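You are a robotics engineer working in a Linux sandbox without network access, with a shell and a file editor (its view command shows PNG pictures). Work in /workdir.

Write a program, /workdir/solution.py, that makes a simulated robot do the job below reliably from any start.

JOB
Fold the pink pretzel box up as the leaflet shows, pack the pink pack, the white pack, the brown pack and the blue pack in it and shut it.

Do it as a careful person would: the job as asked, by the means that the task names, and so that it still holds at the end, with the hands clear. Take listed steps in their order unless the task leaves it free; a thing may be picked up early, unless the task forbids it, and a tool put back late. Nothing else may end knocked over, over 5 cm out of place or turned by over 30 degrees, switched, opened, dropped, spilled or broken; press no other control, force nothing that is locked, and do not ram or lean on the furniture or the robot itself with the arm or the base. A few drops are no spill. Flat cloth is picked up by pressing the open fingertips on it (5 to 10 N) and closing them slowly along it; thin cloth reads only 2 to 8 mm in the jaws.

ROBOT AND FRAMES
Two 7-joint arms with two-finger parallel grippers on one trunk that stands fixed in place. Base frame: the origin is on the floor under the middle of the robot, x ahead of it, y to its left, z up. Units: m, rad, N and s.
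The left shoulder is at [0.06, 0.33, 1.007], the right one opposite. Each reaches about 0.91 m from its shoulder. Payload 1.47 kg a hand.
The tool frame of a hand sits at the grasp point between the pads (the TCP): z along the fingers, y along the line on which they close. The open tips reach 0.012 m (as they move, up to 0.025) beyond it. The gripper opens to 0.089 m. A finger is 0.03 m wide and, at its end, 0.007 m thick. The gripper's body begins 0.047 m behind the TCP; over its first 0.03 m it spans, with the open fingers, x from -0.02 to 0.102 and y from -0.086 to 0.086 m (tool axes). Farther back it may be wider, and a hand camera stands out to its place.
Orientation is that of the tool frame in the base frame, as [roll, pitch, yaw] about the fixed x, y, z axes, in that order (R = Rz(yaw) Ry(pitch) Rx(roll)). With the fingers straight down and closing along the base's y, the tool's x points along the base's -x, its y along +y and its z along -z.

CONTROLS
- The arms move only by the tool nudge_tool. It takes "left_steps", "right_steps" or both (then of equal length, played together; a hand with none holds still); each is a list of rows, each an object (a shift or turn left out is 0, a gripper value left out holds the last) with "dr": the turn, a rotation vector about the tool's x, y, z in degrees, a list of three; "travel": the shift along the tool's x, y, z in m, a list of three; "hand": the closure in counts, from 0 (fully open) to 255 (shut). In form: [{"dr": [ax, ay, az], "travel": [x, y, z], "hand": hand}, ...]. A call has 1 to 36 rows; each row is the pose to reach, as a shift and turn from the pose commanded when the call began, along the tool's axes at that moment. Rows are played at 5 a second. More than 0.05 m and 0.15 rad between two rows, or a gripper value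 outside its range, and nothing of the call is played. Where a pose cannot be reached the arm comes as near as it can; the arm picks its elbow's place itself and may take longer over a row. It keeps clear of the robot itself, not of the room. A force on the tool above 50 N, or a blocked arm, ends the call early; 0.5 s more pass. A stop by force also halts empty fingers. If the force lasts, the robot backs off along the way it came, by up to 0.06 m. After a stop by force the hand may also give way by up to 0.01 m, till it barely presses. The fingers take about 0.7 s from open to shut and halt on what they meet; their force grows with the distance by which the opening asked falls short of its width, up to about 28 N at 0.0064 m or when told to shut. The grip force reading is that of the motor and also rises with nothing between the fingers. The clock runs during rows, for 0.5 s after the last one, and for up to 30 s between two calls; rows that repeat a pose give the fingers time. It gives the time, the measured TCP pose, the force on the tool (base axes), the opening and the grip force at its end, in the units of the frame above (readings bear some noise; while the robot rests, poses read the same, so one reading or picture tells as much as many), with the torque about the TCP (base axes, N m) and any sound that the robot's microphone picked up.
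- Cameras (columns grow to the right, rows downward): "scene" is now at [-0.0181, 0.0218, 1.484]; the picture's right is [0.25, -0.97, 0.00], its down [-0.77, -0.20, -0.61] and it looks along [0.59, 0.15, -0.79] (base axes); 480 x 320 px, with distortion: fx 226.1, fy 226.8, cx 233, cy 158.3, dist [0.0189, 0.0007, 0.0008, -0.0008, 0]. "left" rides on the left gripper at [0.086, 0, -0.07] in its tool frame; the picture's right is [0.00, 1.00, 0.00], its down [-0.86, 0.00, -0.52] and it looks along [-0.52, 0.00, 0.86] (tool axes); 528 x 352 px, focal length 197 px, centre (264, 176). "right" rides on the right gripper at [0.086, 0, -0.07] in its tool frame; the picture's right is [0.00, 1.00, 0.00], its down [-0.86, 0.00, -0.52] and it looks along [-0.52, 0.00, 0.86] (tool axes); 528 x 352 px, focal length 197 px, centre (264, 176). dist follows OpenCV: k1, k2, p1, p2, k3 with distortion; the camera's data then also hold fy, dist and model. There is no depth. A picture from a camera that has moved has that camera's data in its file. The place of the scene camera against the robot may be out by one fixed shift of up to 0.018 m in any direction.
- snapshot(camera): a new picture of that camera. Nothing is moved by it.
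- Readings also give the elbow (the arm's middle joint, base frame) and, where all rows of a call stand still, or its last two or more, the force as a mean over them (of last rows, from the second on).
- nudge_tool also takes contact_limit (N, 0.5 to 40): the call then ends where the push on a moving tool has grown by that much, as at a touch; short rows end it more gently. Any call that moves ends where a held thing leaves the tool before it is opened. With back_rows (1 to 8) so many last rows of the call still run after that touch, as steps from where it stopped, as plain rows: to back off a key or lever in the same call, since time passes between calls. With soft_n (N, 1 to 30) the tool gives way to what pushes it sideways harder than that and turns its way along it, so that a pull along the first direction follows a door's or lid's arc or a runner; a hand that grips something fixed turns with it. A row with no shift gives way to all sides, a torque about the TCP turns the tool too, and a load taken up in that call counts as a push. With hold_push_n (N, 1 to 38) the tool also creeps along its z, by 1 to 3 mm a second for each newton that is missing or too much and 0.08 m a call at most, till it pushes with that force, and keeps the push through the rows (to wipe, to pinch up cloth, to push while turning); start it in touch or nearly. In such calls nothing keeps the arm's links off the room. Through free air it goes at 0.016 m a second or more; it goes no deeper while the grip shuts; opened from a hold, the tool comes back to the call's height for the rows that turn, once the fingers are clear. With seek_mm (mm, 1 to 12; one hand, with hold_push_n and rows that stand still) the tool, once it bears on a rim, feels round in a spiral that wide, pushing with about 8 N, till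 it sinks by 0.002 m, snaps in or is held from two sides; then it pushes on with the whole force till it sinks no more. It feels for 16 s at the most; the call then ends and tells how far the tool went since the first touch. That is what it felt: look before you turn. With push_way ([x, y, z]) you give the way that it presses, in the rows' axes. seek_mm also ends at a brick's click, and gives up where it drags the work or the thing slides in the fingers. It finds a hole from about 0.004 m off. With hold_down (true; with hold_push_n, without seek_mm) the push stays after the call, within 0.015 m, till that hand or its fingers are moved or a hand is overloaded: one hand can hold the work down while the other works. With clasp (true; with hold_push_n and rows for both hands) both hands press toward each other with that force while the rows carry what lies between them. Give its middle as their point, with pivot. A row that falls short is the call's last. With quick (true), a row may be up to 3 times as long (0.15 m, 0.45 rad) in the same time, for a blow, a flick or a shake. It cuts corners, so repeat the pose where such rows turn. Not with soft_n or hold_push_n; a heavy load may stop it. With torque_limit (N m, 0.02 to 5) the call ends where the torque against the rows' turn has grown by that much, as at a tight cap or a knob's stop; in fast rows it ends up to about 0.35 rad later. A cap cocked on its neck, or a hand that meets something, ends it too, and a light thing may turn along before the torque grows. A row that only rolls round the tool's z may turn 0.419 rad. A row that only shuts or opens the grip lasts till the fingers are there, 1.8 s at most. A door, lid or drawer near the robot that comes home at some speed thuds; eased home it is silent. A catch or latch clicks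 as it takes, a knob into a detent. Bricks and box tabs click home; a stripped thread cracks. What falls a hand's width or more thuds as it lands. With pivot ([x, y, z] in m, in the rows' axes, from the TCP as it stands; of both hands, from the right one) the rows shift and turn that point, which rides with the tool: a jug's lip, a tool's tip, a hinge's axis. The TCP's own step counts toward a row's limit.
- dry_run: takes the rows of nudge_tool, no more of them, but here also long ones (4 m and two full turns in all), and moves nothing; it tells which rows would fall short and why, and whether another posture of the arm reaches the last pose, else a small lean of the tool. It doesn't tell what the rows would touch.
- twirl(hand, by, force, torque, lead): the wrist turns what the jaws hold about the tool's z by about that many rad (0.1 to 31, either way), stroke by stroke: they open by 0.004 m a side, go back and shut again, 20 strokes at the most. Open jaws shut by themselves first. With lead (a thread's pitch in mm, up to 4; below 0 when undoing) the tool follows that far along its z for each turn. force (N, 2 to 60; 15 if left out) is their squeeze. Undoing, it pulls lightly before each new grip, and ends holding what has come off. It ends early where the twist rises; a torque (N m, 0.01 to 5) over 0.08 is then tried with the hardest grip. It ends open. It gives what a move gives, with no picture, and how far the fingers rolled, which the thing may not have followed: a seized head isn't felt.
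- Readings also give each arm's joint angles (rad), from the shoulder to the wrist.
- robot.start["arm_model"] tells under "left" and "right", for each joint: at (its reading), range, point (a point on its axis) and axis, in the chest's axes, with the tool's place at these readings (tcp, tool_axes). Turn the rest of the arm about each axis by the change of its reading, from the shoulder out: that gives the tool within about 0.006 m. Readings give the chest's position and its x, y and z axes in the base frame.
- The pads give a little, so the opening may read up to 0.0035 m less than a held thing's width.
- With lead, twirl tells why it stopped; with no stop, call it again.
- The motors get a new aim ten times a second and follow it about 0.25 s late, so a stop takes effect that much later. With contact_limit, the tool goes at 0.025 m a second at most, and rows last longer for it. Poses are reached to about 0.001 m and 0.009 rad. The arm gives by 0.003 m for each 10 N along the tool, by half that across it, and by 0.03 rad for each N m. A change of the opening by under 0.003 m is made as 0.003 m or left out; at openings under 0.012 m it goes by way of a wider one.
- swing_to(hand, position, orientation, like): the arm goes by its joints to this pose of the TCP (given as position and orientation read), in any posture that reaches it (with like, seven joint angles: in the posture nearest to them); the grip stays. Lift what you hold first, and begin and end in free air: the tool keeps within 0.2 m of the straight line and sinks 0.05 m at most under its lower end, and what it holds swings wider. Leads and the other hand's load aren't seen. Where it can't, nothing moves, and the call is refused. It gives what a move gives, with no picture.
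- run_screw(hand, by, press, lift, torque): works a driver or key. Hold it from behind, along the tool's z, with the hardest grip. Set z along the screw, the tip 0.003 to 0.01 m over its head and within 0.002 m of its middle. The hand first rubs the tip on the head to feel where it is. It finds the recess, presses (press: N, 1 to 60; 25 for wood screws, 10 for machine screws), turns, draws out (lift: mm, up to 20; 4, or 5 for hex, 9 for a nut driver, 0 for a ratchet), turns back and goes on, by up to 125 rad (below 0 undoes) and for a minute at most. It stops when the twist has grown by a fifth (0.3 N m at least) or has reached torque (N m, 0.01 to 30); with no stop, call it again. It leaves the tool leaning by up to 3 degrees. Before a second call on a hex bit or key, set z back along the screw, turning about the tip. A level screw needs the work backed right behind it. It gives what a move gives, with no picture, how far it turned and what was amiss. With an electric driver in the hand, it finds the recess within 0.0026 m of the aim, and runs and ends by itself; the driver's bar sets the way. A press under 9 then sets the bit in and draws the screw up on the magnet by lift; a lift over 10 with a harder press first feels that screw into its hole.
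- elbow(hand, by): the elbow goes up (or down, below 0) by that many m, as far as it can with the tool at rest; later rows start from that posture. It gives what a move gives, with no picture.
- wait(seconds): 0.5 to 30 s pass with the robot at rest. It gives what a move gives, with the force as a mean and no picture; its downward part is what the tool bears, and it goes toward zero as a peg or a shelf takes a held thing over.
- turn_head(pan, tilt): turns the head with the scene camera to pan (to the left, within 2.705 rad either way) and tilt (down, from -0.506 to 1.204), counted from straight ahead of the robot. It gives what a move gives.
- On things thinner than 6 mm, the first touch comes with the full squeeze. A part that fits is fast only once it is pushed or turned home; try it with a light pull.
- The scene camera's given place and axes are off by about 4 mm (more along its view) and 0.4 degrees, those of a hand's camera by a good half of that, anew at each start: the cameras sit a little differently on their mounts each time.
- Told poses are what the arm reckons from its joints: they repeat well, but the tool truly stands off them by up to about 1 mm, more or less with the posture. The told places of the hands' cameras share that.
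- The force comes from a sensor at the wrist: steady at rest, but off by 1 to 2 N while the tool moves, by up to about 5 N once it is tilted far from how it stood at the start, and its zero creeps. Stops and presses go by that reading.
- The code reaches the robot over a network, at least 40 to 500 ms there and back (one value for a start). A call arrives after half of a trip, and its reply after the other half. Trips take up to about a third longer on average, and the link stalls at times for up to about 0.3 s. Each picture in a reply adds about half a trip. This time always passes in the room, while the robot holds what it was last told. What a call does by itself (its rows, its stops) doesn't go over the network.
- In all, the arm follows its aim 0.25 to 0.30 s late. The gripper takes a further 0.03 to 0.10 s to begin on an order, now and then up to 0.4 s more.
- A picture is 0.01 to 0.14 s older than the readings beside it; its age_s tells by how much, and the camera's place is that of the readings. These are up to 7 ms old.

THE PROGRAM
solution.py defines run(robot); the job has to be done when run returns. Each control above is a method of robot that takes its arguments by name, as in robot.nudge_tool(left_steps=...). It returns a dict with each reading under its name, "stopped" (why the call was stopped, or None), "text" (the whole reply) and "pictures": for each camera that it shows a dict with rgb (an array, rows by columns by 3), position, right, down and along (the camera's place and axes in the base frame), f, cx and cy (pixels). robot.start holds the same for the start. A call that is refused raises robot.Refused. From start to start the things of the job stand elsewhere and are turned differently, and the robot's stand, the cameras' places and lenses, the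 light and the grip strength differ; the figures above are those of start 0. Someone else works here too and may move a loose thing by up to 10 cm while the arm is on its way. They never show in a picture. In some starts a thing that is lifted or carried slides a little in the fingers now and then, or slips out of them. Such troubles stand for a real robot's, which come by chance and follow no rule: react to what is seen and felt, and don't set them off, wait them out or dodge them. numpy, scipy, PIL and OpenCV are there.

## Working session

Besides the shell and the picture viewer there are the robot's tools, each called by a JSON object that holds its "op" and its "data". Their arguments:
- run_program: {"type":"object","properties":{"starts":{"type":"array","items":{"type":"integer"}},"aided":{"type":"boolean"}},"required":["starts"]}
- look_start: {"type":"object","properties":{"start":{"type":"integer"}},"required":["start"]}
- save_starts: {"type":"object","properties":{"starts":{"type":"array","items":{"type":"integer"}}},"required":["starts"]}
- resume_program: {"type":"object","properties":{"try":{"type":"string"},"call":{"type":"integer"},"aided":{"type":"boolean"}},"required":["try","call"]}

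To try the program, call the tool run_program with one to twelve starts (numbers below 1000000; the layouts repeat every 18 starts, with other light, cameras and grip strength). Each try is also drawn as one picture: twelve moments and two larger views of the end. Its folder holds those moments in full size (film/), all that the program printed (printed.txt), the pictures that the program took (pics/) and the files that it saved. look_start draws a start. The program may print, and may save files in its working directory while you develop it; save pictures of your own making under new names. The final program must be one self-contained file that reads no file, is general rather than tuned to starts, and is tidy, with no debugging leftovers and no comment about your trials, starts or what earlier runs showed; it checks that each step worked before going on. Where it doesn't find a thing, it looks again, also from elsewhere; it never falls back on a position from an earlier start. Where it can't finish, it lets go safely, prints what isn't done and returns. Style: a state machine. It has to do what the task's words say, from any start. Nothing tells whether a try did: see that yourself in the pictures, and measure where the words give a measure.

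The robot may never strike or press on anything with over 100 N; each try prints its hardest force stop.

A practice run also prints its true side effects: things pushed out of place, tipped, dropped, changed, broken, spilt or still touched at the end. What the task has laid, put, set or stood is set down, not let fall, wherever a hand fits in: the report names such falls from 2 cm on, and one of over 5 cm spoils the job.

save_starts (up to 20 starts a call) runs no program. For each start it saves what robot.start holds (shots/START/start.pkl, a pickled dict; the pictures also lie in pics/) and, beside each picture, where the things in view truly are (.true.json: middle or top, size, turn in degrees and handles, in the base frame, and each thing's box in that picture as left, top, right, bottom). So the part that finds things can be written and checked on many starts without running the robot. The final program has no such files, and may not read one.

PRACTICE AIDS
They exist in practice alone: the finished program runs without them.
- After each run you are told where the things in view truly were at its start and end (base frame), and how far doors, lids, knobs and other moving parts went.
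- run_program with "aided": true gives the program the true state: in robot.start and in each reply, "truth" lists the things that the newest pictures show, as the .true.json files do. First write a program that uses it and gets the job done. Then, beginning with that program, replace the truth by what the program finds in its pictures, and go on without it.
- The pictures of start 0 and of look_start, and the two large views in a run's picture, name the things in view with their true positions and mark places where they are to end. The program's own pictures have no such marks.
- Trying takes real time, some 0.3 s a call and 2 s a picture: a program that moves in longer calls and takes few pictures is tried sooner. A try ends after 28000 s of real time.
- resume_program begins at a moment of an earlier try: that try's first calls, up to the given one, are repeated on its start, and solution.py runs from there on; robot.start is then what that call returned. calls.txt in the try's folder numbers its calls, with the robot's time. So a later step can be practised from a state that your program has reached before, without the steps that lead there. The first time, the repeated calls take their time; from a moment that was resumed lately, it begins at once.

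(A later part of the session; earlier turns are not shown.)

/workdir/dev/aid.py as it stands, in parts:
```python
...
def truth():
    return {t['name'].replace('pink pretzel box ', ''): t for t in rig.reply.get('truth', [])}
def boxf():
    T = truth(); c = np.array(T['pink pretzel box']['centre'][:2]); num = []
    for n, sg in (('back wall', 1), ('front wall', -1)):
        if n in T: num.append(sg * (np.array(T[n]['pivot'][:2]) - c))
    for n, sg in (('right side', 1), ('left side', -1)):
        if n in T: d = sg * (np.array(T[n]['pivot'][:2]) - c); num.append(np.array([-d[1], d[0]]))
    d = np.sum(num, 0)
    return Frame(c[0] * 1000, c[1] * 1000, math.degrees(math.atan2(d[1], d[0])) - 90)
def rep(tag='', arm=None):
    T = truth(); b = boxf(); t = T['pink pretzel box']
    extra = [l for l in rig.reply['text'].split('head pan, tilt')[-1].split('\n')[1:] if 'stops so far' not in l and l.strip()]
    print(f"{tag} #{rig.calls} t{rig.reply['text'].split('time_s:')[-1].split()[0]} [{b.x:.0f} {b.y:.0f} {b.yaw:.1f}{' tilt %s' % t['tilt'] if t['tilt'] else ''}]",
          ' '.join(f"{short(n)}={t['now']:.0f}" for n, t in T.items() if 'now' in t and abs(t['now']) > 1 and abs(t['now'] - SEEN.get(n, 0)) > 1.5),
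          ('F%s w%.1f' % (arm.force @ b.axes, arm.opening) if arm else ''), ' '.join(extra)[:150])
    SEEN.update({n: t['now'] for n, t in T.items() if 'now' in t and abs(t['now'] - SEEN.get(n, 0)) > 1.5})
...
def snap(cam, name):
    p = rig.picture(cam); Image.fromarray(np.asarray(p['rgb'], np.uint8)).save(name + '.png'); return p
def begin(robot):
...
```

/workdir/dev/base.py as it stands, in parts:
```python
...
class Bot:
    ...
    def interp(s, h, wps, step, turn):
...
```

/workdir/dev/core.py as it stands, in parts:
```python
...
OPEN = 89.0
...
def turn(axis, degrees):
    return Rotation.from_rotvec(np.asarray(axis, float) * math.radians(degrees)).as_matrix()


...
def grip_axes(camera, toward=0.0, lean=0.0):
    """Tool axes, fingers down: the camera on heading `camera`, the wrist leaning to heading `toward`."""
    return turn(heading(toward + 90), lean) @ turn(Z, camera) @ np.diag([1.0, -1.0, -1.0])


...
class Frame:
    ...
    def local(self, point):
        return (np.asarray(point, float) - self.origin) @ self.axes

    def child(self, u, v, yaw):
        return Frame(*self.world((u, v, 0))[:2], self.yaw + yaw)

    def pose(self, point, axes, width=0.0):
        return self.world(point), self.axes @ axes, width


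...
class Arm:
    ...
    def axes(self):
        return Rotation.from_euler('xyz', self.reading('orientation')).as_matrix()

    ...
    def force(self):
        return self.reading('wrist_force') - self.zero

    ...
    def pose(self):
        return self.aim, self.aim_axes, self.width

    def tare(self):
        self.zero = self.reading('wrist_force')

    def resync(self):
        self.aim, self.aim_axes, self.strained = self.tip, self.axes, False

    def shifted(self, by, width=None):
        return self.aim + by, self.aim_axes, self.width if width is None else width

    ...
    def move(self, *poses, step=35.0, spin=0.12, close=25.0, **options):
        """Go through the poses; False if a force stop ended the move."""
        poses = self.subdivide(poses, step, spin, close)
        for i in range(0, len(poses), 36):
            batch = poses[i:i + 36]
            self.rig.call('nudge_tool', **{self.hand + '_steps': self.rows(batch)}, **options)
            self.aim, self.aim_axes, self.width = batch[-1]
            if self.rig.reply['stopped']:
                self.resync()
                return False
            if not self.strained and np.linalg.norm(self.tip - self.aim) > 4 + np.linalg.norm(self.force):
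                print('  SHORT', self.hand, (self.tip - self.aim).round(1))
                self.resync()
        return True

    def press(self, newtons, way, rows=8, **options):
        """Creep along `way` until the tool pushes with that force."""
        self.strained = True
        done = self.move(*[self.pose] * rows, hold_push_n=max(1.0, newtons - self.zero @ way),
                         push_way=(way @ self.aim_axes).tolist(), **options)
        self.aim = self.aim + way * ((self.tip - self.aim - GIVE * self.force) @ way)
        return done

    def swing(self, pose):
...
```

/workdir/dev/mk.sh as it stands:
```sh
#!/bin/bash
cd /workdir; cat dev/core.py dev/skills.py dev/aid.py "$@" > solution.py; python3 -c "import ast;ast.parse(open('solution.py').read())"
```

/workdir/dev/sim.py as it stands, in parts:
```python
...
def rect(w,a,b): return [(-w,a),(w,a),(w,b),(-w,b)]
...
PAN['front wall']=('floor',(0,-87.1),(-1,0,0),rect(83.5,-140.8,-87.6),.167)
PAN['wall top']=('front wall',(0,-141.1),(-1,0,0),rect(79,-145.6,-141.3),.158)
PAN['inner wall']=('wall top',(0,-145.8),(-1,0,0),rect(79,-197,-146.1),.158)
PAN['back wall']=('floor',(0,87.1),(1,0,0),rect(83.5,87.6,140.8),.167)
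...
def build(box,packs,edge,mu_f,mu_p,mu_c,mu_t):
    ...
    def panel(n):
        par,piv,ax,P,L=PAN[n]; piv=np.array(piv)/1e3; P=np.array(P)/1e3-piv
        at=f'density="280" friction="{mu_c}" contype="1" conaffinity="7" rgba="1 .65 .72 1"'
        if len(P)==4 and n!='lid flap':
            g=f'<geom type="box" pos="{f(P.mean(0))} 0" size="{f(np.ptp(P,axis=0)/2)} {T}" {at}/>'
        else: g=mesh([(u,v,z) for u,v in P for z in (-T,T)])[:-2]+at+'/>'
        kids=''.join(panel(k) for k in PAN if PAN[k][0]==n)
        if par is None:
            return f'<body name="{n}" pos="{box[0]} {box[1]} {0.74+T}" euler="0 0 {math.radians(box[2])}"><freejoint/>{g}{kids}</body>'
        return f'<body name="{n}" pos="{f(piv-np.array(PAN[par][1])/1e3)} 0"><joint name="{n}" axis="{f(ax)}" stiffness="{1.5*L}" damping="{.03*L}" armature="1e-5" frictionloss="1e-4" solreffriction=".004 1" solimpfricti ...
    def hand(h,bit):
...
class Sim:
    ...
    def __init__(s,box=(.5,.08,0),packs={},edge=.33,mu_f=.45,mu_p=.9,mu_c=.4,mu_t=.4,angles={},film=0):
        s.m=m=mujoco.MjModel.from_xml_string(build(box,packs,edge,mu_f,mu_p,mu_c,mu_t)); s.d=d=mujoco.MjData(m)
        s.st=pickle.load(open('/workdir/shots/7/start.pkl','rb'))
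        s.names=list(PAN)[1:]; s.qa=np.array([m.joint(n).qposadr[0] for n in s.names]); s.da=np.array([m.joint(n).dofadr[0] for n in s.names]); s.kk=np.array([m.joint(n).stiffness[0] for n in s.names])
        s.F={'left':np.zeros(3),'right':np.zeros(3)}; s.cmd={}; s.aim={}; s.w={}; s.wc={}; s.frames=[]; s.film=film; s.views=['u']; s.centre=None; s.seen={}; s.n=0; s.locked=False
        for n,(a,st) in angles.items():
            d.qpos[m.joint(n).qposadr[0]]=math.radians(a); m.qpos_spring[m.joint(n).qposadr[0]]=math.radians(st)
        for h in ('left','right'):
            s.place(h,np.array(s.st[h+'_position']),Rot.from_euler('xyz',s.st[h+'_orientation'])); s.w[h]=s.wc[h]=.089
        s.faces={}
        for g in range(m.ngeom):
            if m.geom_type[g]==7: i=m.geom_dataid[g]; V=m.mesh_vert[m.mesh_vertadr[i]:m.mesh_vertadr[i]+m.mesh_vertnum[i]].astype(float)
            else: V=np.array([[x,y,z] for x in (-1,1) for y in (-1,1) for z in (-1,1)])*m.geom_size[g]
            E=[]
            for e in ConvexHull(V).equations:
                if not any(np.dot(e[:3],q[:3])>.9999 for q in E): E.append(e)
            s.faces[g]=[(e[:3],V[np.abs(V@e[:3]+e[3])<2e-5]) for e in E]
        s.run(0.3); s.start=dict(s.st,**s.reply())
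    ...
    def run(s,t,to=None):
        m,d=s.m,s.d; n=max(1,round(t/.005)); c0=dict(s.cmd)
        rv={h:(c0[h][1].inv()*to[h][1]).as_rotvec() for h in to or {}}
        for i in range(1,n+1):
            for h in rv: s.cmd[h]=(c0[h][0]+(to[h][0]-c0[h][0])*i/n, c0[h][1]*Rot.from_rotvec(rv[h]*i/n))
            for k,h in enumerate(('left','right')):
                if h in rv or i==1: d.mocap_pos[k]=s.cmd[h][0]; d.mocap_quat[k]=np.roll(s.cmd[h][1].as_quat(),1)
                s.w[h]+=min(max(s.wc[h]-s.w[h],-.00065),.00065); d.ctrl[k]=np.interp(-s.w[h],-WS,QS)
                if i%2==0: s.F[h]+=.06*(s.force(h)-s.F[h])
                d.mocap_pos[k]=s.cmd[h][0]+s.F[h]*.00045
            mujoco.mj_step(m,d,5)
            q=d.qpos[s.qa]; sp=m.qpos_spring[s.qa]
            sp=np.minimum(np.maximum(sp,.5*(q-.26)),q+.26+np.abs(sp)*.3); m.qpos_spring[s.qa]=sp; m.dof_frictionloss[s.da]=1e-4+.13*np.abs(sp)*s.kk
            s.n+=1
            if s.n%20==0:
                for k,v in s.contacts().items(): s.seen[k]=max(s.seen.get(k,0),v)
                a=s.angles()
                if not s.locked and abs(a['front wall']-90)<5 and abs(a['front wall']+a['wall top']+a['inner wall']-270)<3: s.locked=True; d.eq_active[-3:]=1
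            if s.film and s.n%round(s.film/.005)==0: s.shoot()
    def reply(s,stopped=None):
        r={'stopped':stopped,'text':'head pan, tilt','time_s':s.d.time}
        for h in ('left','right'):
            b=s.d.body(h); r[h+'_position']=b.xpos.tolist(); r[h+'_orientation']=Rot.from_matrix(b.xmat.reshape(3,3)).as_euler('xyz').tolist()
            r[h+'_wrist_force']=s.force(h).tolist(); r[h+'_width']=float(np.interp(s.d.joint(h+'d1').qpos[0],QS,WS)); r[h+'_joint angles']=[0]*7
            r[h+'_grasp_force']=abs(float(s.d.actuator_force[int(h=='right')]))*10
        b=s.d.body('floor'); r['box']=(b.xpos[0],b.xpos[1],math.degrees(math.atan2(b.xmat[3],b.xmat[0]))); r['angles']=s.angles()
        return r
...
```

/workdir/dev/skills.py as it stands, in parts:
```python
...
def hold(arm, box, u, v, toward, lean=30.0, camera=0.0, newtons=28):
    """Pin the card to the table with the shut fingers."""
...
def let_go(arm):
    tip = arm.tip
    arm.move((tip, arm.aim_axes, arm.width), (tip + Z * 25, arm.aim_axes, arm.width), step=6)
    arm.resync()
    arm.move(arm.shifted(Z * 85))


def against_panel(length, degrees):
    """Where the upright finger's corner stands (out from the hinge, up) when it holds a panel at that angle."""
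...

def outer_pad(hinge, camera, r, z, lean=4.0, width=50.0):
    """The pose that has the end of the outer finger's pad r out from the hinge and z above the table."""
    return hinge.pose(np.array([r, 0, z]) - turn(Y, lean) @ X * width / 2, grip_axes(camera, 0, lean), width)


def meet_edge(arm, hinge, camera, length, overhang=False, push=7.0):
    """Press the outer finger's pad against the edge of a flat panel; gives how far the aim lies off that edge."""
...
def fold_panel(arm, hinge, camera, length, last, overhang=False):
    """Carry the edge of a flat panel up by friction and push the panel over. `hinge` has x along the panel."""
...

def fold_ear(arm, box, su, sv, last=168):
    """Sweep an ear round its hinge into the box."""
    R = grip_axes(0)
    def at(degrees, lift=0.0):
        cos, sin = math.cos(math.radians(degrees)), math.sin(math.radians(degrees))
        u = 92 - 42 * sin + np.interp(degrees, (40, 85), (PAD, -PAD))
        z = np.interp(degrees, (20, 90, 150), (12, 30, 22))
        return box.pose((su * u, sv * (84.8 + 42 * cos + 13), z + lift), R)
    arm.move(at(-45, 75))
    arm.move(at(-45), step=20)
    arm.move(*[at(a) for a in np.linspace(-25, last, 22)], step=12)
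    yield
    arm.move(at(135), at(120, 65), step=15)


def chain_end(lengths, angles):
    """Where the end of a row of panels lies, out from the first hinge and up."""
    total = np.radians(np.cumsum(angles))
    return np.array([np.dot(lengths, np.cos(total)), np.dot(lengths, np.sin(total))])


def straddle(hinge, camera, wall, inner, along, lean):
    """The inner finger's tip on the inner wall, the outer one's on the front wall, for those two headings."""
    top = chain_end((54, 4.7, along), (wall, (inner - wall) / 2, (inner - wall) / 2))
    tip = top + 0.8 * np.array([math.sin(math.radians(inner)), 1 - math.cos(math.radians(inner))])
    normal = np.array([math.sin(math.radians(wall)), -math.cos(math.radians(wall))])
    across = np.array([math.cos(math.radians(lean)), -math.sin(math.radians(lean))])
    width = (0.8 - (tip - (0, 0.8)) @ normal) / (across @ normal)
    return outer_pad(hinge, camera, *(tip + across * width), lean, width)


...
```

View /workdir/tmp/a.png

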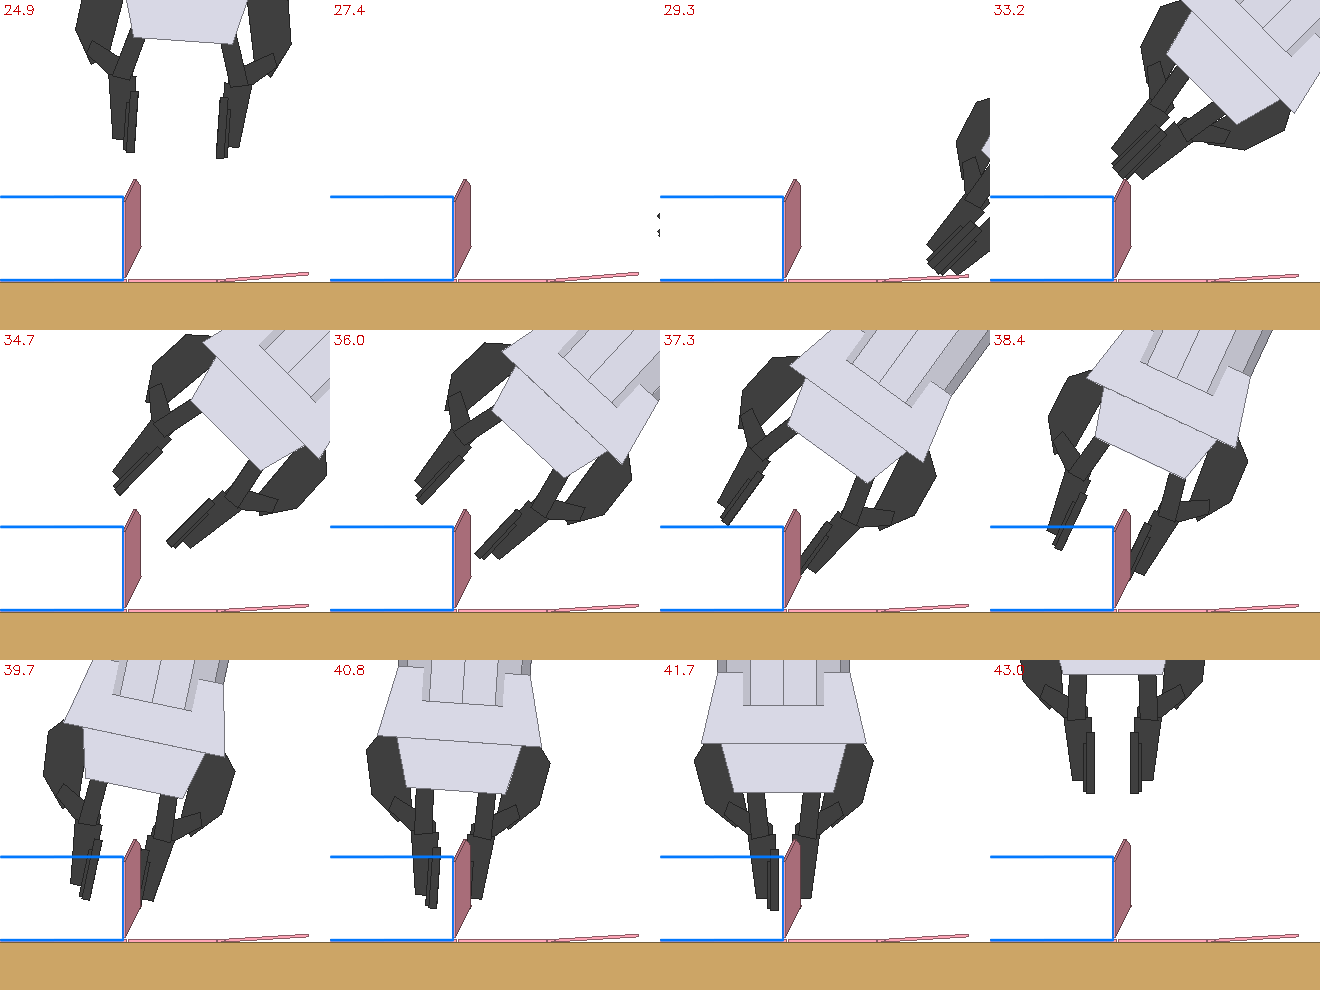

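```bash
cd /workdir && cat > dev/t2.py <<'EOF'
def run(robot):
    rig,L,R=begin(robot)
    B=boxf(); rep('start'); A=lambda n: truth()[n]['now']
    L.move(L.shifted(0*Z,50)); R.move(R.shifted(0*Z,0))
    L.swing((np.array([500,350,980.]),grip_axes(0),50))
    hold(R,B,0,-45,270,35); rep('hold',R)
    for su,yaw in ((1,0),(-1,180)):
        B=boxf(); H=B.child(su*83.5,40,yaw)
        L.swing(outer_pad(H,90-yaw,62,85))
        print(fold_panel(L,H,90-yaw,54,149,overhang=su<0)); rep('fold')
    B=boxf()
    L.move(L.shifted(Z*20,0)); L.swing(B.pose((-120,130,100),grip_axes(0)))
    for su in (-1,1):
        for _ in fold_ear(L,B,su,1): rep('in',L)
        rep('ear')
    L.move(L.shifted(Z*60))
    snap('left','a')
    let_go(R); R.swing(B.pose((0,-200,150),grip_axes(0))); rep('free')
    B=boxf(); hold(L,B,0,45,90,30); rep('hold',L); B=boxf()
    for su in (-1,1):
        for _ in fold_ear(R,B,su,-1): rep('in',R)
        rep('ear')
    R.move(R.shifted(Z*60,50))
    snap('right','b'); snap('scene','c'); rep('state')
    H=boxf().child(25,-87.1,-90); names=['front wall','wall top','inner wall']
    at=lambda r,z: outer_pad(H,90,r,z)
    R.swing(at(118,90)); off=meet_edge(R,H,90,110,push=7); print(off)
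    for a in np.linspace(3,39,13):
        R.move(at(*chain_end((54,4.7,51.3),(.8*a,a,a))+off))
        r,_,z=H.local(R.tip)+turn(Y,4)@X*25; f=R.force@H.axes; a=[A(n) for n in names]
        e=chain_end([54,4.7,51.3],a)+(0,.8); t=math.radians(sum(a)); d=np.array([r,z])-e
        print(f"[{'/'.join('%.0f'%x for x in a)}: {d[0]:.1f} {d[1]:.1f} F{f[0]:.1f},{f[2]:.1f}]",end='')
        if np.linalg.norm(f)<1: break
    R.move(R.shifted(H.axes@np.array([25,0,5]))); R.move(at(125,90)); print(' set',[A(n) for n in names])
EOF
dev/mk.sh dev/t2.py
```

```text
(no output)
```

{"op": "run_program", "data": {"starts": [7], "aided": true}}

```text
start 7: the program ran to its end; ended at 132 s after 72 calls; force stops 0; side effects: wb box is still touched; picture: runs/023_start7/film.png
truly, at the start (base frame, m): pink pretzel box middle [0.465, 0.055, 0.741], turned 6.0 degrees; pink pack middle [0.476, -0.217, 0.75], turned -96.0 degrees; pink pretzel box inside top [0.465, 0.056, 0.742], turned 6.0 degrees; white pack middle [0.384, -0.176, 0.75], turned 12.0 degrees; brown pack middle [0.593, -0.194, 0.75], turned 177.0 degrees; blue pack middle [0.692, -0.148, 0.75], turned -115.0 degrees; pink pretzel box left side middle [0.355, 0.044, 0.741], turned to -0.0 degrees (shut 90.0, open 0.0); pink pretzel box left front ear middle [0.366, -0.069, 0.741], turned to 0.0 degrees (shut 90.0, open 0.0); pink pretzel box left back ear middle [0.344, 0.157, 0.741], turned to 0.0 degrees (shut 90.0, open 0.0); pink pretzel box front wall middle [0.476, -0.059, 0.741], turned to -0.0 degrees (shut 90.0, open 0.0); pink pretzel box back wall middle [0.454, 0.168, 0.741], turned to -0.0 degrees (shut 90.0, open 0.0); pink pretzel box wall top middle [0.479, -0.088,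 0.741], turned to -0.0 degrees (shut 90.0, open 0.0); pink pretzel box inner wall middle [0.481, -0.117, 0.741], turned to -0.0 degrees (shut 90.0, open 0.0); pink pretzel box right side middle [0.575, 0.065, 0.741], turned to 0.0 degrees (shut 90.0, open 0.0); pink pretzel box right front ear middle [0.586, -0.048, 0.741], turned to -0.0 degrees (shut 90.0, open 0.0); pink pretzel box right back ear middle [0.564, 0.178, 0.741], turned to 0.0 degrees (shut 90.0, open 0.0)
truly, at the end (base frame, m): pink pretzel box middle [0.511, 0.028, 0.741], turned -15.0 degrees; pink pack middle [0.476, -0.217, 0.75], turned -96.0 degrees; pink pretzel box inside top [0.511, 0.029, 0.742], turned -15.0 degrees; white pack middle [0.371, -0.179, 0.75], turned 26.0 degrees; brown pack middle [0.593, -0.194, 0.75], turned 177.0 degrees; blue pack middle [0.692, -0.148, 0.75], turned -115.0 degrees; pink pretzel box back wall middle [0.541, 0.138, 0.741], turned to 0.0 degrees (shut 90.0, open 0.0); pink pretzel box inner wall middle [0.465, -0.138, 0.745], turned to 0.5 degrees (shut 90.0, open 0.0); pink pretzel box left back ear middle [0.435, 0.167, 0.747], turned to -0.5 degrees (shut 90.0, open 0.0); pink pretzel box left side middle [0.405, 0.057, 0.748], turned to 14.3 degrees (shut 90.0, open 0.0); pink pretzel box wall top middle [0.473, -0.11, 0.741], turned to 6.8 degrees (shut 90.0, open 0.0); pink pretzel box right back ear middle [0.647, 0.108, 0.743], turned to 0.1 degrees (shut 90.0, open 0.0); pink pretzel box right side middle [0.617, -0.001, 0.743], turned to 3.6 degrees (shut 90.0, open 0.0); pink pretzel box front wall middle [0.48, -0.082, 0.741], turned to 0.0 degrees (shut 90.0, open 0.0); pink pretzel box right front ear middle [0.587, -0.111, 0.743],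 turned to -0.0 degrees (shut 90.0, open 0.0); pink pretzel box lid middle [0.57, 0.245, 0.741], turned to -0.0 degrees (shut 90.0, open 0.0)
truly, parts that move: pink pretzel box left side turns from 90 (shut) to 0 (open) degrees: -0 at the start, -0 to 19.4 on the way, 14.3 at the end; pink pretzel box left front ear turns from 90 (shut) to 0 (open) degrees: 0 at the start, -0.6 to 0 on the way, -0.6 at the end; pink pretzel box left back ear turns from 90 (shut) to 0 (open) degrees: 0 at the start, -0.7 to 0.1 on the way, -0.5 at the end; pink pretzel box front wall turns from 90 (shut) to 0 (open) degrees: -0 at the start, -0 to 6.1 on the way, 0 at the end; pink pretzel box back wall turns from 90 (shut) to 0 (open) degrees: -0 at the start, -0 to -0 on the way, 0 at the end; pink pretzel box wall top turns from 90 (shut) to 0 (open) degrees: -0 at the start, -0 to 22.1 on the way, 6.8 at the end; pink pretzel box inner wall turns from 90 (shut) to 0 (open) degrees: -0 at the start, -0 to 16.1 on the way, 0.5 at the end; pink pretzel box right side turns from 90 (shut) to 0 (open) degrees: 0 at the start, 0 to 3.6 on the way, 3.6 at the end
start #1 ttaken [465 55 5.6]   
hold #12 t19.7 [464 54 5.6]  F[ 0.4  1.2 27.6] w0.0 
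(array([-5.9, -2.5]), array([ 0.1, -0.3, -0.3]))
fold #19 t37.9 [463 54 5.9] rs=3  
(array([-5.1, -4. ]), array([ 1.7,  0.2, -1.1]))
fold #25 t49.3 [511 27 -15.5] ls=19  
in #30 t61.0 [511 27 -15.5] ls=14 F[-0.1  0.3 -0.1] w0.0 
ear #31 t63.0 [511 27 -15.5]   
in #34 t71.8 [510 28 -15.6]  F[ 0.3  0.5 -0.1] w0.0 
ear #35 t73.9 [510 28 -15.5]   
free #40 t80.6 [510 28 -15.3]   
hold #48 t92.7 [511 28 -15.3]  F[ 1.9 -1.1 28.2] w0.0 
in #51 t101.7 [511 28 -15.3]  F[-0.4  0.4 -0.4] w0.0 
ear #52 t104.4 [511 28 -15.3]   
in #55 t112.8 [511 28 -15.3]  F[-0.2  0.5 -0.4] w0.0 
ear #56 t114.8 [511 28 -15.3]   
state #59 ttaken [511 28 -15.3]   
[-2.5 -2. ]
[1/3/3: 1.6 -0.9 F6.2,0.1][1/8/8: 1.3 -0.3 F5.5,0.4][3/12/12: 1.0 0.2 F5.6,1.0][5/15/15: 0.8 0.7 F4.6,0.9][6/22/16: 0.3 1.4 F3.9,1.1][0/7/0: -23.3 46.0 F0.4,-0.2] set [0.0, 6.8, 0.5]
```

```bash
cd /workdir && sed -n 19,26p runs/023_start7/calls.txt | tr '\n' ';'; ls runs/023_start7/film; python3 - <<'EOF'
import cv2,glob,numpy as np
F=sorted(glob.glob('/workdir/runs/023_start7/film/*.png'))[2:6]
I=[cv2.imread(f) for f in F]; print(I[0].shape)
h,w=I[0].shape[:2]
cv2.imwrite('/workdir/tmp/a.png',np.hstack([cv2.resize(i[int(h*.3):int(h*.72),int(w*.22):int(w*.56)],(330,270),interpolation=cv2.INTER_CUBIC) for i in I]))
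EOF
```

```text
19 37.9 s nudge_tool;20 40.2 s swing_to;21 41.2 s nudge_tool;22 42.8 s nudge_tool;23 45.4 s nudge_tool;24 46.9 s nudge_tool;25 49.3 s nudge_tool;26 50.3 s nudge_tool;00_0s.png
01_6s.png
02_18s.png
03_36s.png
04_47s.png
05_61s.png
06_72s.png
07_83s.png
08_96s.png
09_115s.png
10_123s.png
11_132s.png
(400, 640, 3)
```

View /workdir/tmp/a.png

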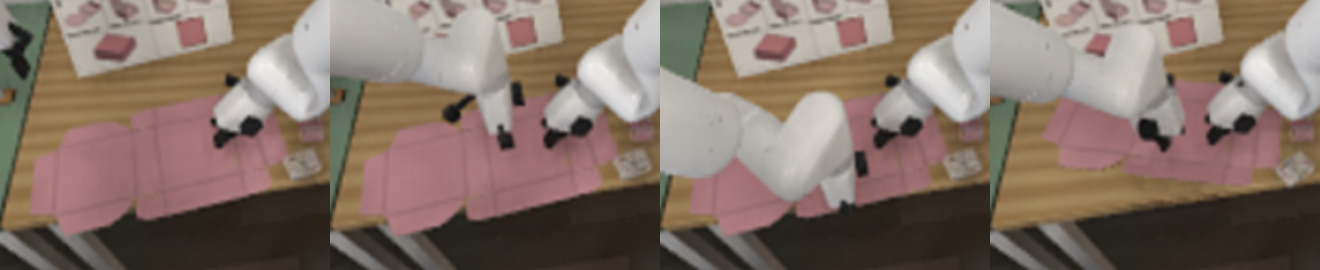

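```bash
cd /workdir
python3 - <<'EOF'
p='/workdir/dev/core.py'; s=open(p).read()
s=s.replace('''            if self.rig.reply['stopped']:
''','''            if self.rig.reply['stopped']:
                print('  STOP', self.hand, self.rig.reply['stopped'])
''')
open(p,'w').write(s)
p='/workdir/dev/skills.py'; s=open(p).read()
a=s.index('def outer_pad'); b=s.index('def fold_ear')
s=s[:a]+'''def outer_pad(hinge, camera, r, z, lean=4.0, width=OPEN):
    """The pose that has the end of the outer finger's pad r out from the hinge and z above the table."""
    return hinge.pose(np.array([r, 0, z]) - turn(Y, lean) @ X * width / 2, grip_axes(camera, 0, lean), width)


def meet_edge(arm, hinge, camera, length, overhang=False, push=6.0, lean=4.0):
    """Press the outer finger's pad against the edge of a flat panel; gives how far the aim lies off that edge."""
    at = lambda r, z: outer_pad(hinge, camera, r, z, lean)
    arm.move(at(length + 7, 18))
    arm.tare()
    if overhang:
        arm.move(at(length + 7, -4), at(length + 3, -4), step=6)
    else:
        arm.move(at(length + 5, 6), at(length + 4, 2), step=6)
        arm.press(3.5, -Z)
    arm.press(push, hinge.axes @ -X, rows=10)
    if not overhang:
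        arm.press(14, -Z)
    off = lambda point: (point - at(length, 0)[0]) @ hinge.axes
    print('   seat', off(arm.tip), off(arm.aim), arm.force @ hinge.axes)
    return np.array([off(arm.aim)[0], off(arm.tip)[2]])


def fold_panel(arm, hinge, camera, length, last, overhang=False):
    """Carry the edge of a flat panel up by friction and push the panel over. `hinge` has x along the panel."""
    lean = 6 if overhang else 4
    at = lambda r, z: outer_pad(hinge, camera, r, z, lean)
    offset = meet_edge(arm, hinge, camera, length, overhang, lean=lean)
    if not arm.move(*[at(*against_panel(length, a) + offset * np.interp(a, (45, 100), (1, 0)))
                      for a in np.r_[0:40:4.5, 44:last:8, last]]):
        raise RuntimeError('stopped')
    force = arm.force @ hinge.axes
    arm.move(*[at(*against_panel(length, a)) for a in np.arange(last, 85, -15)], at(14, length - 5), at(16, length + 25))
    arm.resync()
    return offset, force


'''+s[b:]
open(p,'w').write(s)
p='/workdir/dev/t2.py'; s=open(p).read()
s=s.replace('0*Z,50','0*Z,OPEN').replace('grip_axes(0),50','grip_axes(0),OPEN').replace('Z*60,50','Z*60,OPEN').replace('X*25;','X*OPEN/2;').replace('51.3','53.2').replace('90,110,push=7','90,112')
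open(p,'w').write(s)
EOF
dev/mk.sh dev/t2.py
```

```text
(no output)
```

{"op": "run_program", "data": {"starts": [7], "aided": true}}

```text
start 7: the program ran to its end; ended at 138 s after 74 calls; force stops 0; side effects: wb box is still touched; picture: runs/024_start7/film.png
truly, at the start (base frame, m): pink pretzel box middle [0.465, 0.055, 0.741], turned 6.0 degrees; pink pack middle [0.476, -0.217, 0.75], turned -96.0 degrees; pink pretzel box inside top [0.465, 0.056, 0.742], turned 6.0 degrees; white pack middle [0.384, -0.176, 0.75], turned 12.0 degrees; brown pack middle [0.593, -0.194, 0.75], turned 177.0 degrees; blue pack middle [0.692, -0.148, 0.75], turned -115.0 degrees; pink pretzel box left side middle [0.355, 0.044, 0.741], turned to -0.0 degrees (shut 90.0, open 0.0); pink pretzel box left front ear middle [0.366, -0.069, 0.741], turned to 0.0 degrees (shut 90.0, open 0.0); pink pretzel box left back ear middle [0.344, 0.157, 0.741], turned to 0.0 degrees (shut 90.0, open 0.0); pink pretzel box front wall middle [0.476, -0.059, 0.741], turned to -0.0 degrees (shut 90.0, open 0.0); pink pretzel box back wall middle [0.454, 0.168, 0.741], turned to -0.0 degrees (shut 90.0, open 0.0); pink pretzel box wall top middle [0.479, -0.088, 0.741], turned to -0.0 degrees (shut 90.0, open 0.0); pink pretzel box inner wall middle [0.481, -0.117, 0.741], turned to -0.0 degrees (shut 90.0, open 0.0); pink pretzel box right side middle [0.575, 0.065, 0.741], turned to 0.0 degrees (shut 90.0, open 0.0); pink pretzel box right front ear middle [0.586, -0.048, 0.741], turned to -0.0 degrees (shut 90.0, open 0.0); pink pretzel box right back ear middle [0.564, 0.178, 0.741], turned to 0.0 degrees (shut 90.0, open 0.0)
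truly, at the end (base frame, m): pink pretzel box middle [0.463, 0.055, 0.741], turned 6.0 degrees; pink pack middle [0.476, -0.217, 0.75], turned -96.0 degrees; pink pretzel box inside top [0.462, 0.056, 0.742], turned 6.0 degrees; white pack middle [0.383, -0.176, 0.75], turned 13.0 degrees; brown pack middle [0.593, -0.194, 0.75], turned 177.0 degrees; pink pretzel box back wall middle [0.451, 0.168, 0.741], turned to 0.0 degrees (shut 90.0, open 0.0); pink pretzel box left back ear middle [0.384, 0.136, 0.778], turned to 83.1 degrees (shut 90.0, open 0.0); pink pretzel box right back ear middle [0.524, 0.15, 0.778], turned to 82.8 degrees (shut 90.0, open 0.0); pink pretzel box inner wall middle [0.479, -0.117, 0.743], turned to -0.2 degrees (shut 90.0, open 0.0); pink pretzel box wall top middle [0.477, -0.088, 0.741], turned to 2.9 degrees (shut 90.0, open 0.0); pink pretzel box left side middle [0.367, 0.045, 0.765], turned to 62.4 degrees (shut 90.0, open 0.0); pink pretzel box right side middle [0.558, 0.064, 0.765], turned to 61.9 degrees (shut 90.0, open 0.0); pink pretzel box right front ear middle [0.541, -0.026, 0.778], turned to 83.5 degrees (shut 90.0, open 0.0); pink pretzel box front wall middle [0.474, -0.059, 0.741], turned to 0.1 degrees (shut 90.0, open 0.0); pink pretzel box left front ear middle [0.401, -0.04, 0.778], turned to 82.1 degrees (shut 90.0, open 0.0); pink pretzel box lid middle [0.441, 0.278, 0.741], turned to -0.0 degrees (shut 90.0, open 0.0)
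truly, parts that move: pink pretzel box left side turns from 90 (shut) to 0 (open) degrees: -0 at the start, -0 to 143.9 on the way, 62.4 at the end; pink pretzel box left front ear turns from 90 (shut) to 0 (open) degrees: 0 at the start, -10.6 to 162.3 on the way, 82.1 at the end; pink pretzel box left back ear turns from 90 (shut) to 0 (open) degrees: 0 at the start, -10.6 to 163.8 on the way, 83.1 at the end; pink pretzel box front wall turns from 90 (shut) to 0 (open) degrees: -0 at the start, -0 to 9 on the way, 0.1 at the end; pink pretzel box back wall turns from 90 (shut) to 0 (open) degrees: -0 at the start, -0 to -0 on the way, 0 at the end; pink pretzel box wall top turns from 90 (shut) to 0 (open) degrees: -0 at the start, -0 to 19.3 on the way, 2.9 at the end; pink pretzel box inner wall turns from 90 (shut) to 0 (open) degrees: -0 at the start, -0.2 to 15.7 on the way, -0.2 at the end; pink pretzel box right side turns from 90 (shut) to 0 (open) degrees: 0 at the start, 0 to 144 on the way, 61.9 at the end
start #1 ttaken [465 55 5.6]   
hold #12 t19.0 [464 53 5.6]  F[-0.5 -0.3 28.5] w0.0 
   seat [ 2.8 -0.4 -3.2] [ -4.  -0. -11.] [ 4.2  3.2 14.2]
(array([-4. , -3.2]), array([5.1, 0.4, 4.4]))
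fold #20 t38.9 [463 53 5.7] rs=74  
   seat [-1.9 -0.1 -4.6] [-4.5  0.  -4. ] [ 4.9  1.4 -0.1]
(array([-4.5, -4.6]), array([2.9, 0.5, 5.5]))
fold #26 t54.0 [464 53 5.6] ls=73  
in #31 t65.5 [464 53 5.6] lbe=164 ls=62 F[ 0.4 -0.4 -0.2] w0.0 
ear #32 t67.5 [464 53 5.6] lbe=83  
in #35 t76.9 [464 53 5.6] rbe=163 rs=62 F[-0.1 -0.5  0.3] w0.0 
ear #36 t78.8 [464 53 5.6] rbe=83  
free #41 t85.6 [464 53 5.6]   
hold #49 t97.0 [463 55 5.7]  F[ 0.7 -0.7 27.3] w0.0 
in #52 t106.0 [463 55 5.7] lfe=162 F[ 0.3  0.2 -0.1] w0.0 
ear #53 t108.2 [463 55 5.7] lfe=82  
in #56 t117.3 [463 55 5.7] rfe=164 F[-0.5 -0.  -0.3] w0.0 
ear #57 t119.3 [463 55 5.7] rfe=84  
state #60 ttaken [463 55 5.7]   
   seat [ 0.5  1.7 -1.1] [-3.   0.  -8.6] [ 7.2 -3.1 13.7]
[-3.  -1.1]
[0/4/4: 0.4 -0.8 F5.7,0.3][2/8/8: 0.2 -0.7 F5.3,0.6][5/11/11: 0.1 -0.5 F4.8,1.1][7/14/14: -0.0 -0.2 F4.5,0.8][9/19/16: -0.3 -0.1 F3.7,0.9][0/3/-0: -25.4 52.5 F0.6,0.0] set [0.1, 2.9, -0.2]
```

```bash
cd /workdir
python3 - <<'EOF'
p='/workdir/dev/skills.py'; s=open(p).read()
s=s.replace("push=6.0, lean=4.0):","push=6.0, lean=4.0, seat=True):").replace("    if not overhang:\n        arm.press(14","    if seat and not overhang:\n        arm.press(14")
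open(p,'w').write(s)
EOF
cat > dev/t2.py <<'EOF'
def run(robot):
    rig,L,R=begin(robot)
    B=boxf(); rep('start'); A=lambda n: truth()[n]['now']
    H=boxf().child(25,-87.1,-90); names=['front wall','wall top','inner wall']
    at=lambda r,z: outer_pad(H,90,r,z)
    R.swing(at(118,90))
    for k in range(3):
        off=meet_edge(R,H,90,112,seat=False,push=7)
        for a in np.linspace(4,40,10):
            R.move(at(*chain_end((54,4.7,53.2),(.8*a,a,a))+off))
            r,_,z=H.local(R.tip)+R.axes[:,1]@H.axes*np.sign(R.axes[:,1]@H.axes[:,0])*OPEN/2; f=R.force@H.axes; a=[A(n) for n in names]
            e=chain_end([54,4.7,53.2],a)+(0,.8); t=math.radians(sum(a)); d=np.array([r,z])-e
            print(f"[{'/'.join('%.0f'%x for x in a)}: {d[0]:.1f} {d[1]:.1f} F{f[0]:.1f},{f[2]:.1f}]",end='')
            if np.linalg.norm(f)<1: break
        R.move(R.shifted(H.axes@np.array([25,0,5]))); R.move(at(125,90)); R.resync(); print(' set',[A(n) for n in names])
        if A('wall top')>12: break
    rep('end')
EOF
dev/mk.sh dev/t2.py
```

```text
(no output)
```

{"op": "resume_program", "data": {"try": "024_start7", "call": 60, "aided": true}}

```text
start 7: the program ran to its end; ended at 153 s after 28 calls; force stops 0; side effects: wb box is still touched; picture: runs/025_start7/film.png
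truly, at the start (base frame, m): pink pretzel box middle [0.465, 0.055, 0.741], turned 6.0 degrees; pink pack middle [0.476, -0.217, 0.75], turned -96.0 degrees; pink pretzel box inside top [0.465, 0.056, 0.742], turned 6.0 degrees; white pack middle [0.384, -0.176, 0.75], turned 12.0 degrees; brown pack middle [0.593, -0.194, 0.75], turned 177.0 degrees; blue pack middle [0.692, -0.148, 0.75], turned -115.0 degrees; pink pretzel box left side middle [0.355, 0.044, 0.741], turned to -0.0 degrees (shut 90.0, open 0.0); pink pretzel box left front ear middle [0.366, -0.069, 0.741], turned to 0.0 degrees (shut 90.0, open 0.0); pink pretzel box left back ear middle [0.344, 0.157, 0.741], turned to 0.0 degrees (shut 90.0, open 0.0); pink pretzel box front wall middle [0.476, -0.059, 0.741], turned to -0.0 degrees (shut 90.0, open 0.0); pink pretzel box back wall middle [0.454, 0.168, 0.741], turned to -0.0 degrees (shut 90.0, open 0.0); pink pretzel box wall top middle [0.479, -0.088, 0.741], turned to -0.0 degrees (shut 90.0, open 0.0); pink pretzel box inner wall middle [0.481, -0.117, 0.741], turned to -0.0 degrees (shut 90.0, open 0.0); pink pretzel box right side middle [0.575, 0.065, 0.741], turned to 0.0 degrees (shut 90.0, open 0.0); pink pretzel box right front ear middle [0.586, -0.048, 0.741], turned to -0.0 degrees (shut 90.0, open 0.0); pink pretzel box right back ear middle [0.564, 0.178, 0.741], turned to 0.0 degrees (shut 90.0, open 0.0)
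truly, at the end (base frame, m): pink pretzel box middle [0.463, 0.055, 0.741], turned 6.0 degrees; pink pack middle [0.476, -0.217, 0.75], turned -96.0 degrees; pink pretzel box inside top [0.463, 0.056, 0.742], turned 6.0 degrees; white pack middle [0.383, -0.176, 0.75], turned 13.0 degrees; brown pack middle [0.593, -0.194, 0.75], turned 177.0 degrees; blue pack middle [0.692, -0.148, 0.75], turned -115.0 degrees; pink pretzel box back wall middle [0.451, 0.169, 0.741], turned to 0.0 degrees (shut 90.0, open 0.0); pink pretzel box inner wall middle [0.478, -0.106, 0.777], turned to 3.5 degrees (shut 90.0, open 0.0); pink pretzel box left back ear middle [0.384, 0.136, 0.778], turned to 83.1 degrees (shut 90.0, open 0.0); pink pretzel box right back ear middle [0.525, 0.15, 0.778], turned to 82.8 degrees (shut 90.0, open 0.0); pink pretzel box wall top middle [0.476, -0.086, 0.756], turned to 28.2 degrees (shut 90.0, open 0.0); pink pretzel box left side middle [0.367, 0.045, 0.765], turned to 62.4 degrees (shut 90.0, open 0.0); pink pretzel box right side middle [0.558, 0.064, 0.765], turned to 61.9 degrees (shut 90.0, open 0.0); pink pretzel box right front ear middle [0.541, -0.026, 0.778], turned to 83.5 degrees (shut 90.0, open 0.0); pink pretzel box front wall middle [0.474, -0.058, 0.748], turned to 14.4 degrees (shut 90.0, open 0.0); pink pretzel box left front ear middle [0.402, -0.04, 0.778], turned to 82.1 degrees (shut 90.0, open 0.0)
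truly, parts that move: pink pretzel box left side turns from 90 (shut) to 0 (open) degrees: -0 at the start, -0 to 143.9 on the way, 62.4 at the end; pink pretzel box left front ear turns from 90 (shut) to 0 (open) degrees: 0 at the start, -10.6 to 162.3 on the way, 82.1 at the end; pink pretzel box left back ear turns from 90 (shut) to 0 (open) degrees: 0 at the start, -10.6 to 163.8 on the way, 83.1 at the end; pink pretzel box front wall turns from 90 (shut) to 0 (open) degrees: -0 at the start, -0 to 38.6 on the way, 14.4 at the end; pink pretzel box back wall turns from 90 (shut) to 0 (open) degrees: -0 at the start, -0 to -0 on the way, 0 at the end; pink pretzel box wall top turns from 90 (shut) to 0 (open) degrees: -0 at the start, -0 to 60 on the way, 28.2 at the end; pink pretzel box inner wall turns from 90 (shut) to 0 (open) degrees: -0 at the start, -0.6 to 15.7 on the way, 3.5 at the end; pink pretzel box right side turns from 90 (shut) to 0 (open) degrees: 0 at the start, 0 to 144 on the way, 61.9 at the end
start #1 ttaken [463 55 5.7] lbe=83 rbe=83 ls=62 rs=62 rfe=84 lfe=82  
   seat [ 0.5  1.  -0.7] [-3.2  0.  -2.1] [ 6.6 -1.1  4.5]
[0/6/6: 0.3 -0.5 F6.2,0.6][1/13/13: -0.1 -0.4 F5.0,0.7][6/16/15: -0.2 0.0 F4.8,1.1][0/6/-1: -22.5 44.9 F0.4,-0.2] set [0.0, 5.7, -0.6]
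   seat [ 0.1  1.2 -0.6] [-3.6  0.  -1.9] [ 6.6 -1.7  4.5]
[-0/13/5: 0.5 -5.5 F5.0,0.3][3/19/10: 0.9 -5.6 F3.0,-0.1][7/23/12: 1.1 -5.1 F2.9,0.3][12/26/14: 0.6 -5.2 F2.8,0.4][16/32/16: 0.5 -5.0 F2.0,0.0][21/36/16: 0.6 -5.2 F1.8,0.0][26/40/15: 0.4 -5.7 F1.6,-0.3][31/44/16: 0.9 -6.6 F1.5,0.3][36/52/15: 1.4 -6.8 F1.3,0.2][39/60/14: 2.7 -6.9 F1.1,-0.2] set [14.4, 28.2, 3.5]
end #28 t152.8 [463 55 5.5] iw=4 wt=28 fw=14
```

```bash
cd /workdir
tail -2 runs/025_start7/calls.txt
python3 - <<'EOF'
p='/workdir/dev/sim.py'; s=open(p).read()
s=s.replace("sp=np.minimum(np.maximum(sp,.5*(q-.26)),q+.26+np.abs(sp)*.3); m.qpos_spring[s.qa]=sp; m.dof_frictionloss[s.da]=1e-4+.13*np.abs(sp)*s.kk",
 "sp=np.minimum(np.maximum(sp,.5*(q-.26)),q+.26+np.abs(sp)*.3); m.qpos_spring[s.qa]=sp; m.dof_frictionloss[s.da]=.04*s.kk; s.top=np.maximum(s.top,np.abs(sp)*2); m.jnt_stiffness[s.ji]=s.kk*(.28+.72*np.exp(-s.top/.49))")
s=s.replace("s.da=np.array(","s.top=0; s.ji=np.array([m.joint(n).id for n in s.names]); s.da=np.array(")
s=s.replace('damping="{.03*L}"','damping="{.015*L}"').replace("rect(79,-197,-146.1)","rect(79,-199,-146.1)")
open(p,'w').write(s)
p='/workdir/dev/skills.py'; s=open(p).read()
a=s.index('def straddle')
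s=s[:a]+'''def straddle(hinge, camera, wall, inner, along, lean, width=None):
    """The inner finger's tip on the inner wall, the outer one's on the front wall, for those two headings."""
    top = min(inner - wall - 12, 90)
    tip = chain_end((54, 4.7, along), (wall, top, inner - wall - top))
    tip += 0.8 * np.array([math.sin(math.radians(inner)), 1 - math.cos(math.radians(inner))])
    normal = np.array([math.sin(math.radians(wall)), -math.cos(math.radians(wall))])
    across = np.array([math.cos(math.radians(lean)), -math.sin(math.radians(lean))])
    if width is None:
        width = (0.8 - (tip - (0, 0.8)) @ normal) / (across @ normal)
    return outer_pad(hinge, camera, *(tip + across * width), lean, width)


def roll_front(arm, hinge, camera=90):
    at = lambda r, z, lean=4.0, width=OPEN: outer_pad(hinge, camera, r, z, lean, width)
    arm.move(at(125, 70, 20, 0), at(112, 30, 45, 0), step=20)
    yield
    for state in ((20, 58, 30, 45, 0), (40, 85, 32, 45, 0), (65, 115, 32, 45, 30), (83, 140, 32, 45, 46), (89, 165, 33, 43), (90, 190, 35, 36), (90, 215, 36, 25), (90, 240, 36, 12), (90, 258, 36, 4), (90, 270, 36, 0)):
        arm.move(straddle(hinge, camera, *state), step=8, close=6)
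        yield
    arm.move(at(8, 18, 0, 22))
    yield
    arm.move(at(8, 90, 0, 22))
    yield
'''
open(p,'w').write(s)
EOF
cat > dev/t2.py <<'EOF'
def run(robot):
    rig,L,R=begin(robot)
    B=boxf(); rep('start')
    H=boxf().child(0,-87.1,-90)
    for _ in roll_front(R,H): rep('roll',R)
    snap('right','a'); rep('end'); print(rig.reply['text'][-200:])
EOF
dev/mk.sh dev/t2.py
```

```text
87 151.7 s nudge_tool
88 152.8 s nudge_tool
```

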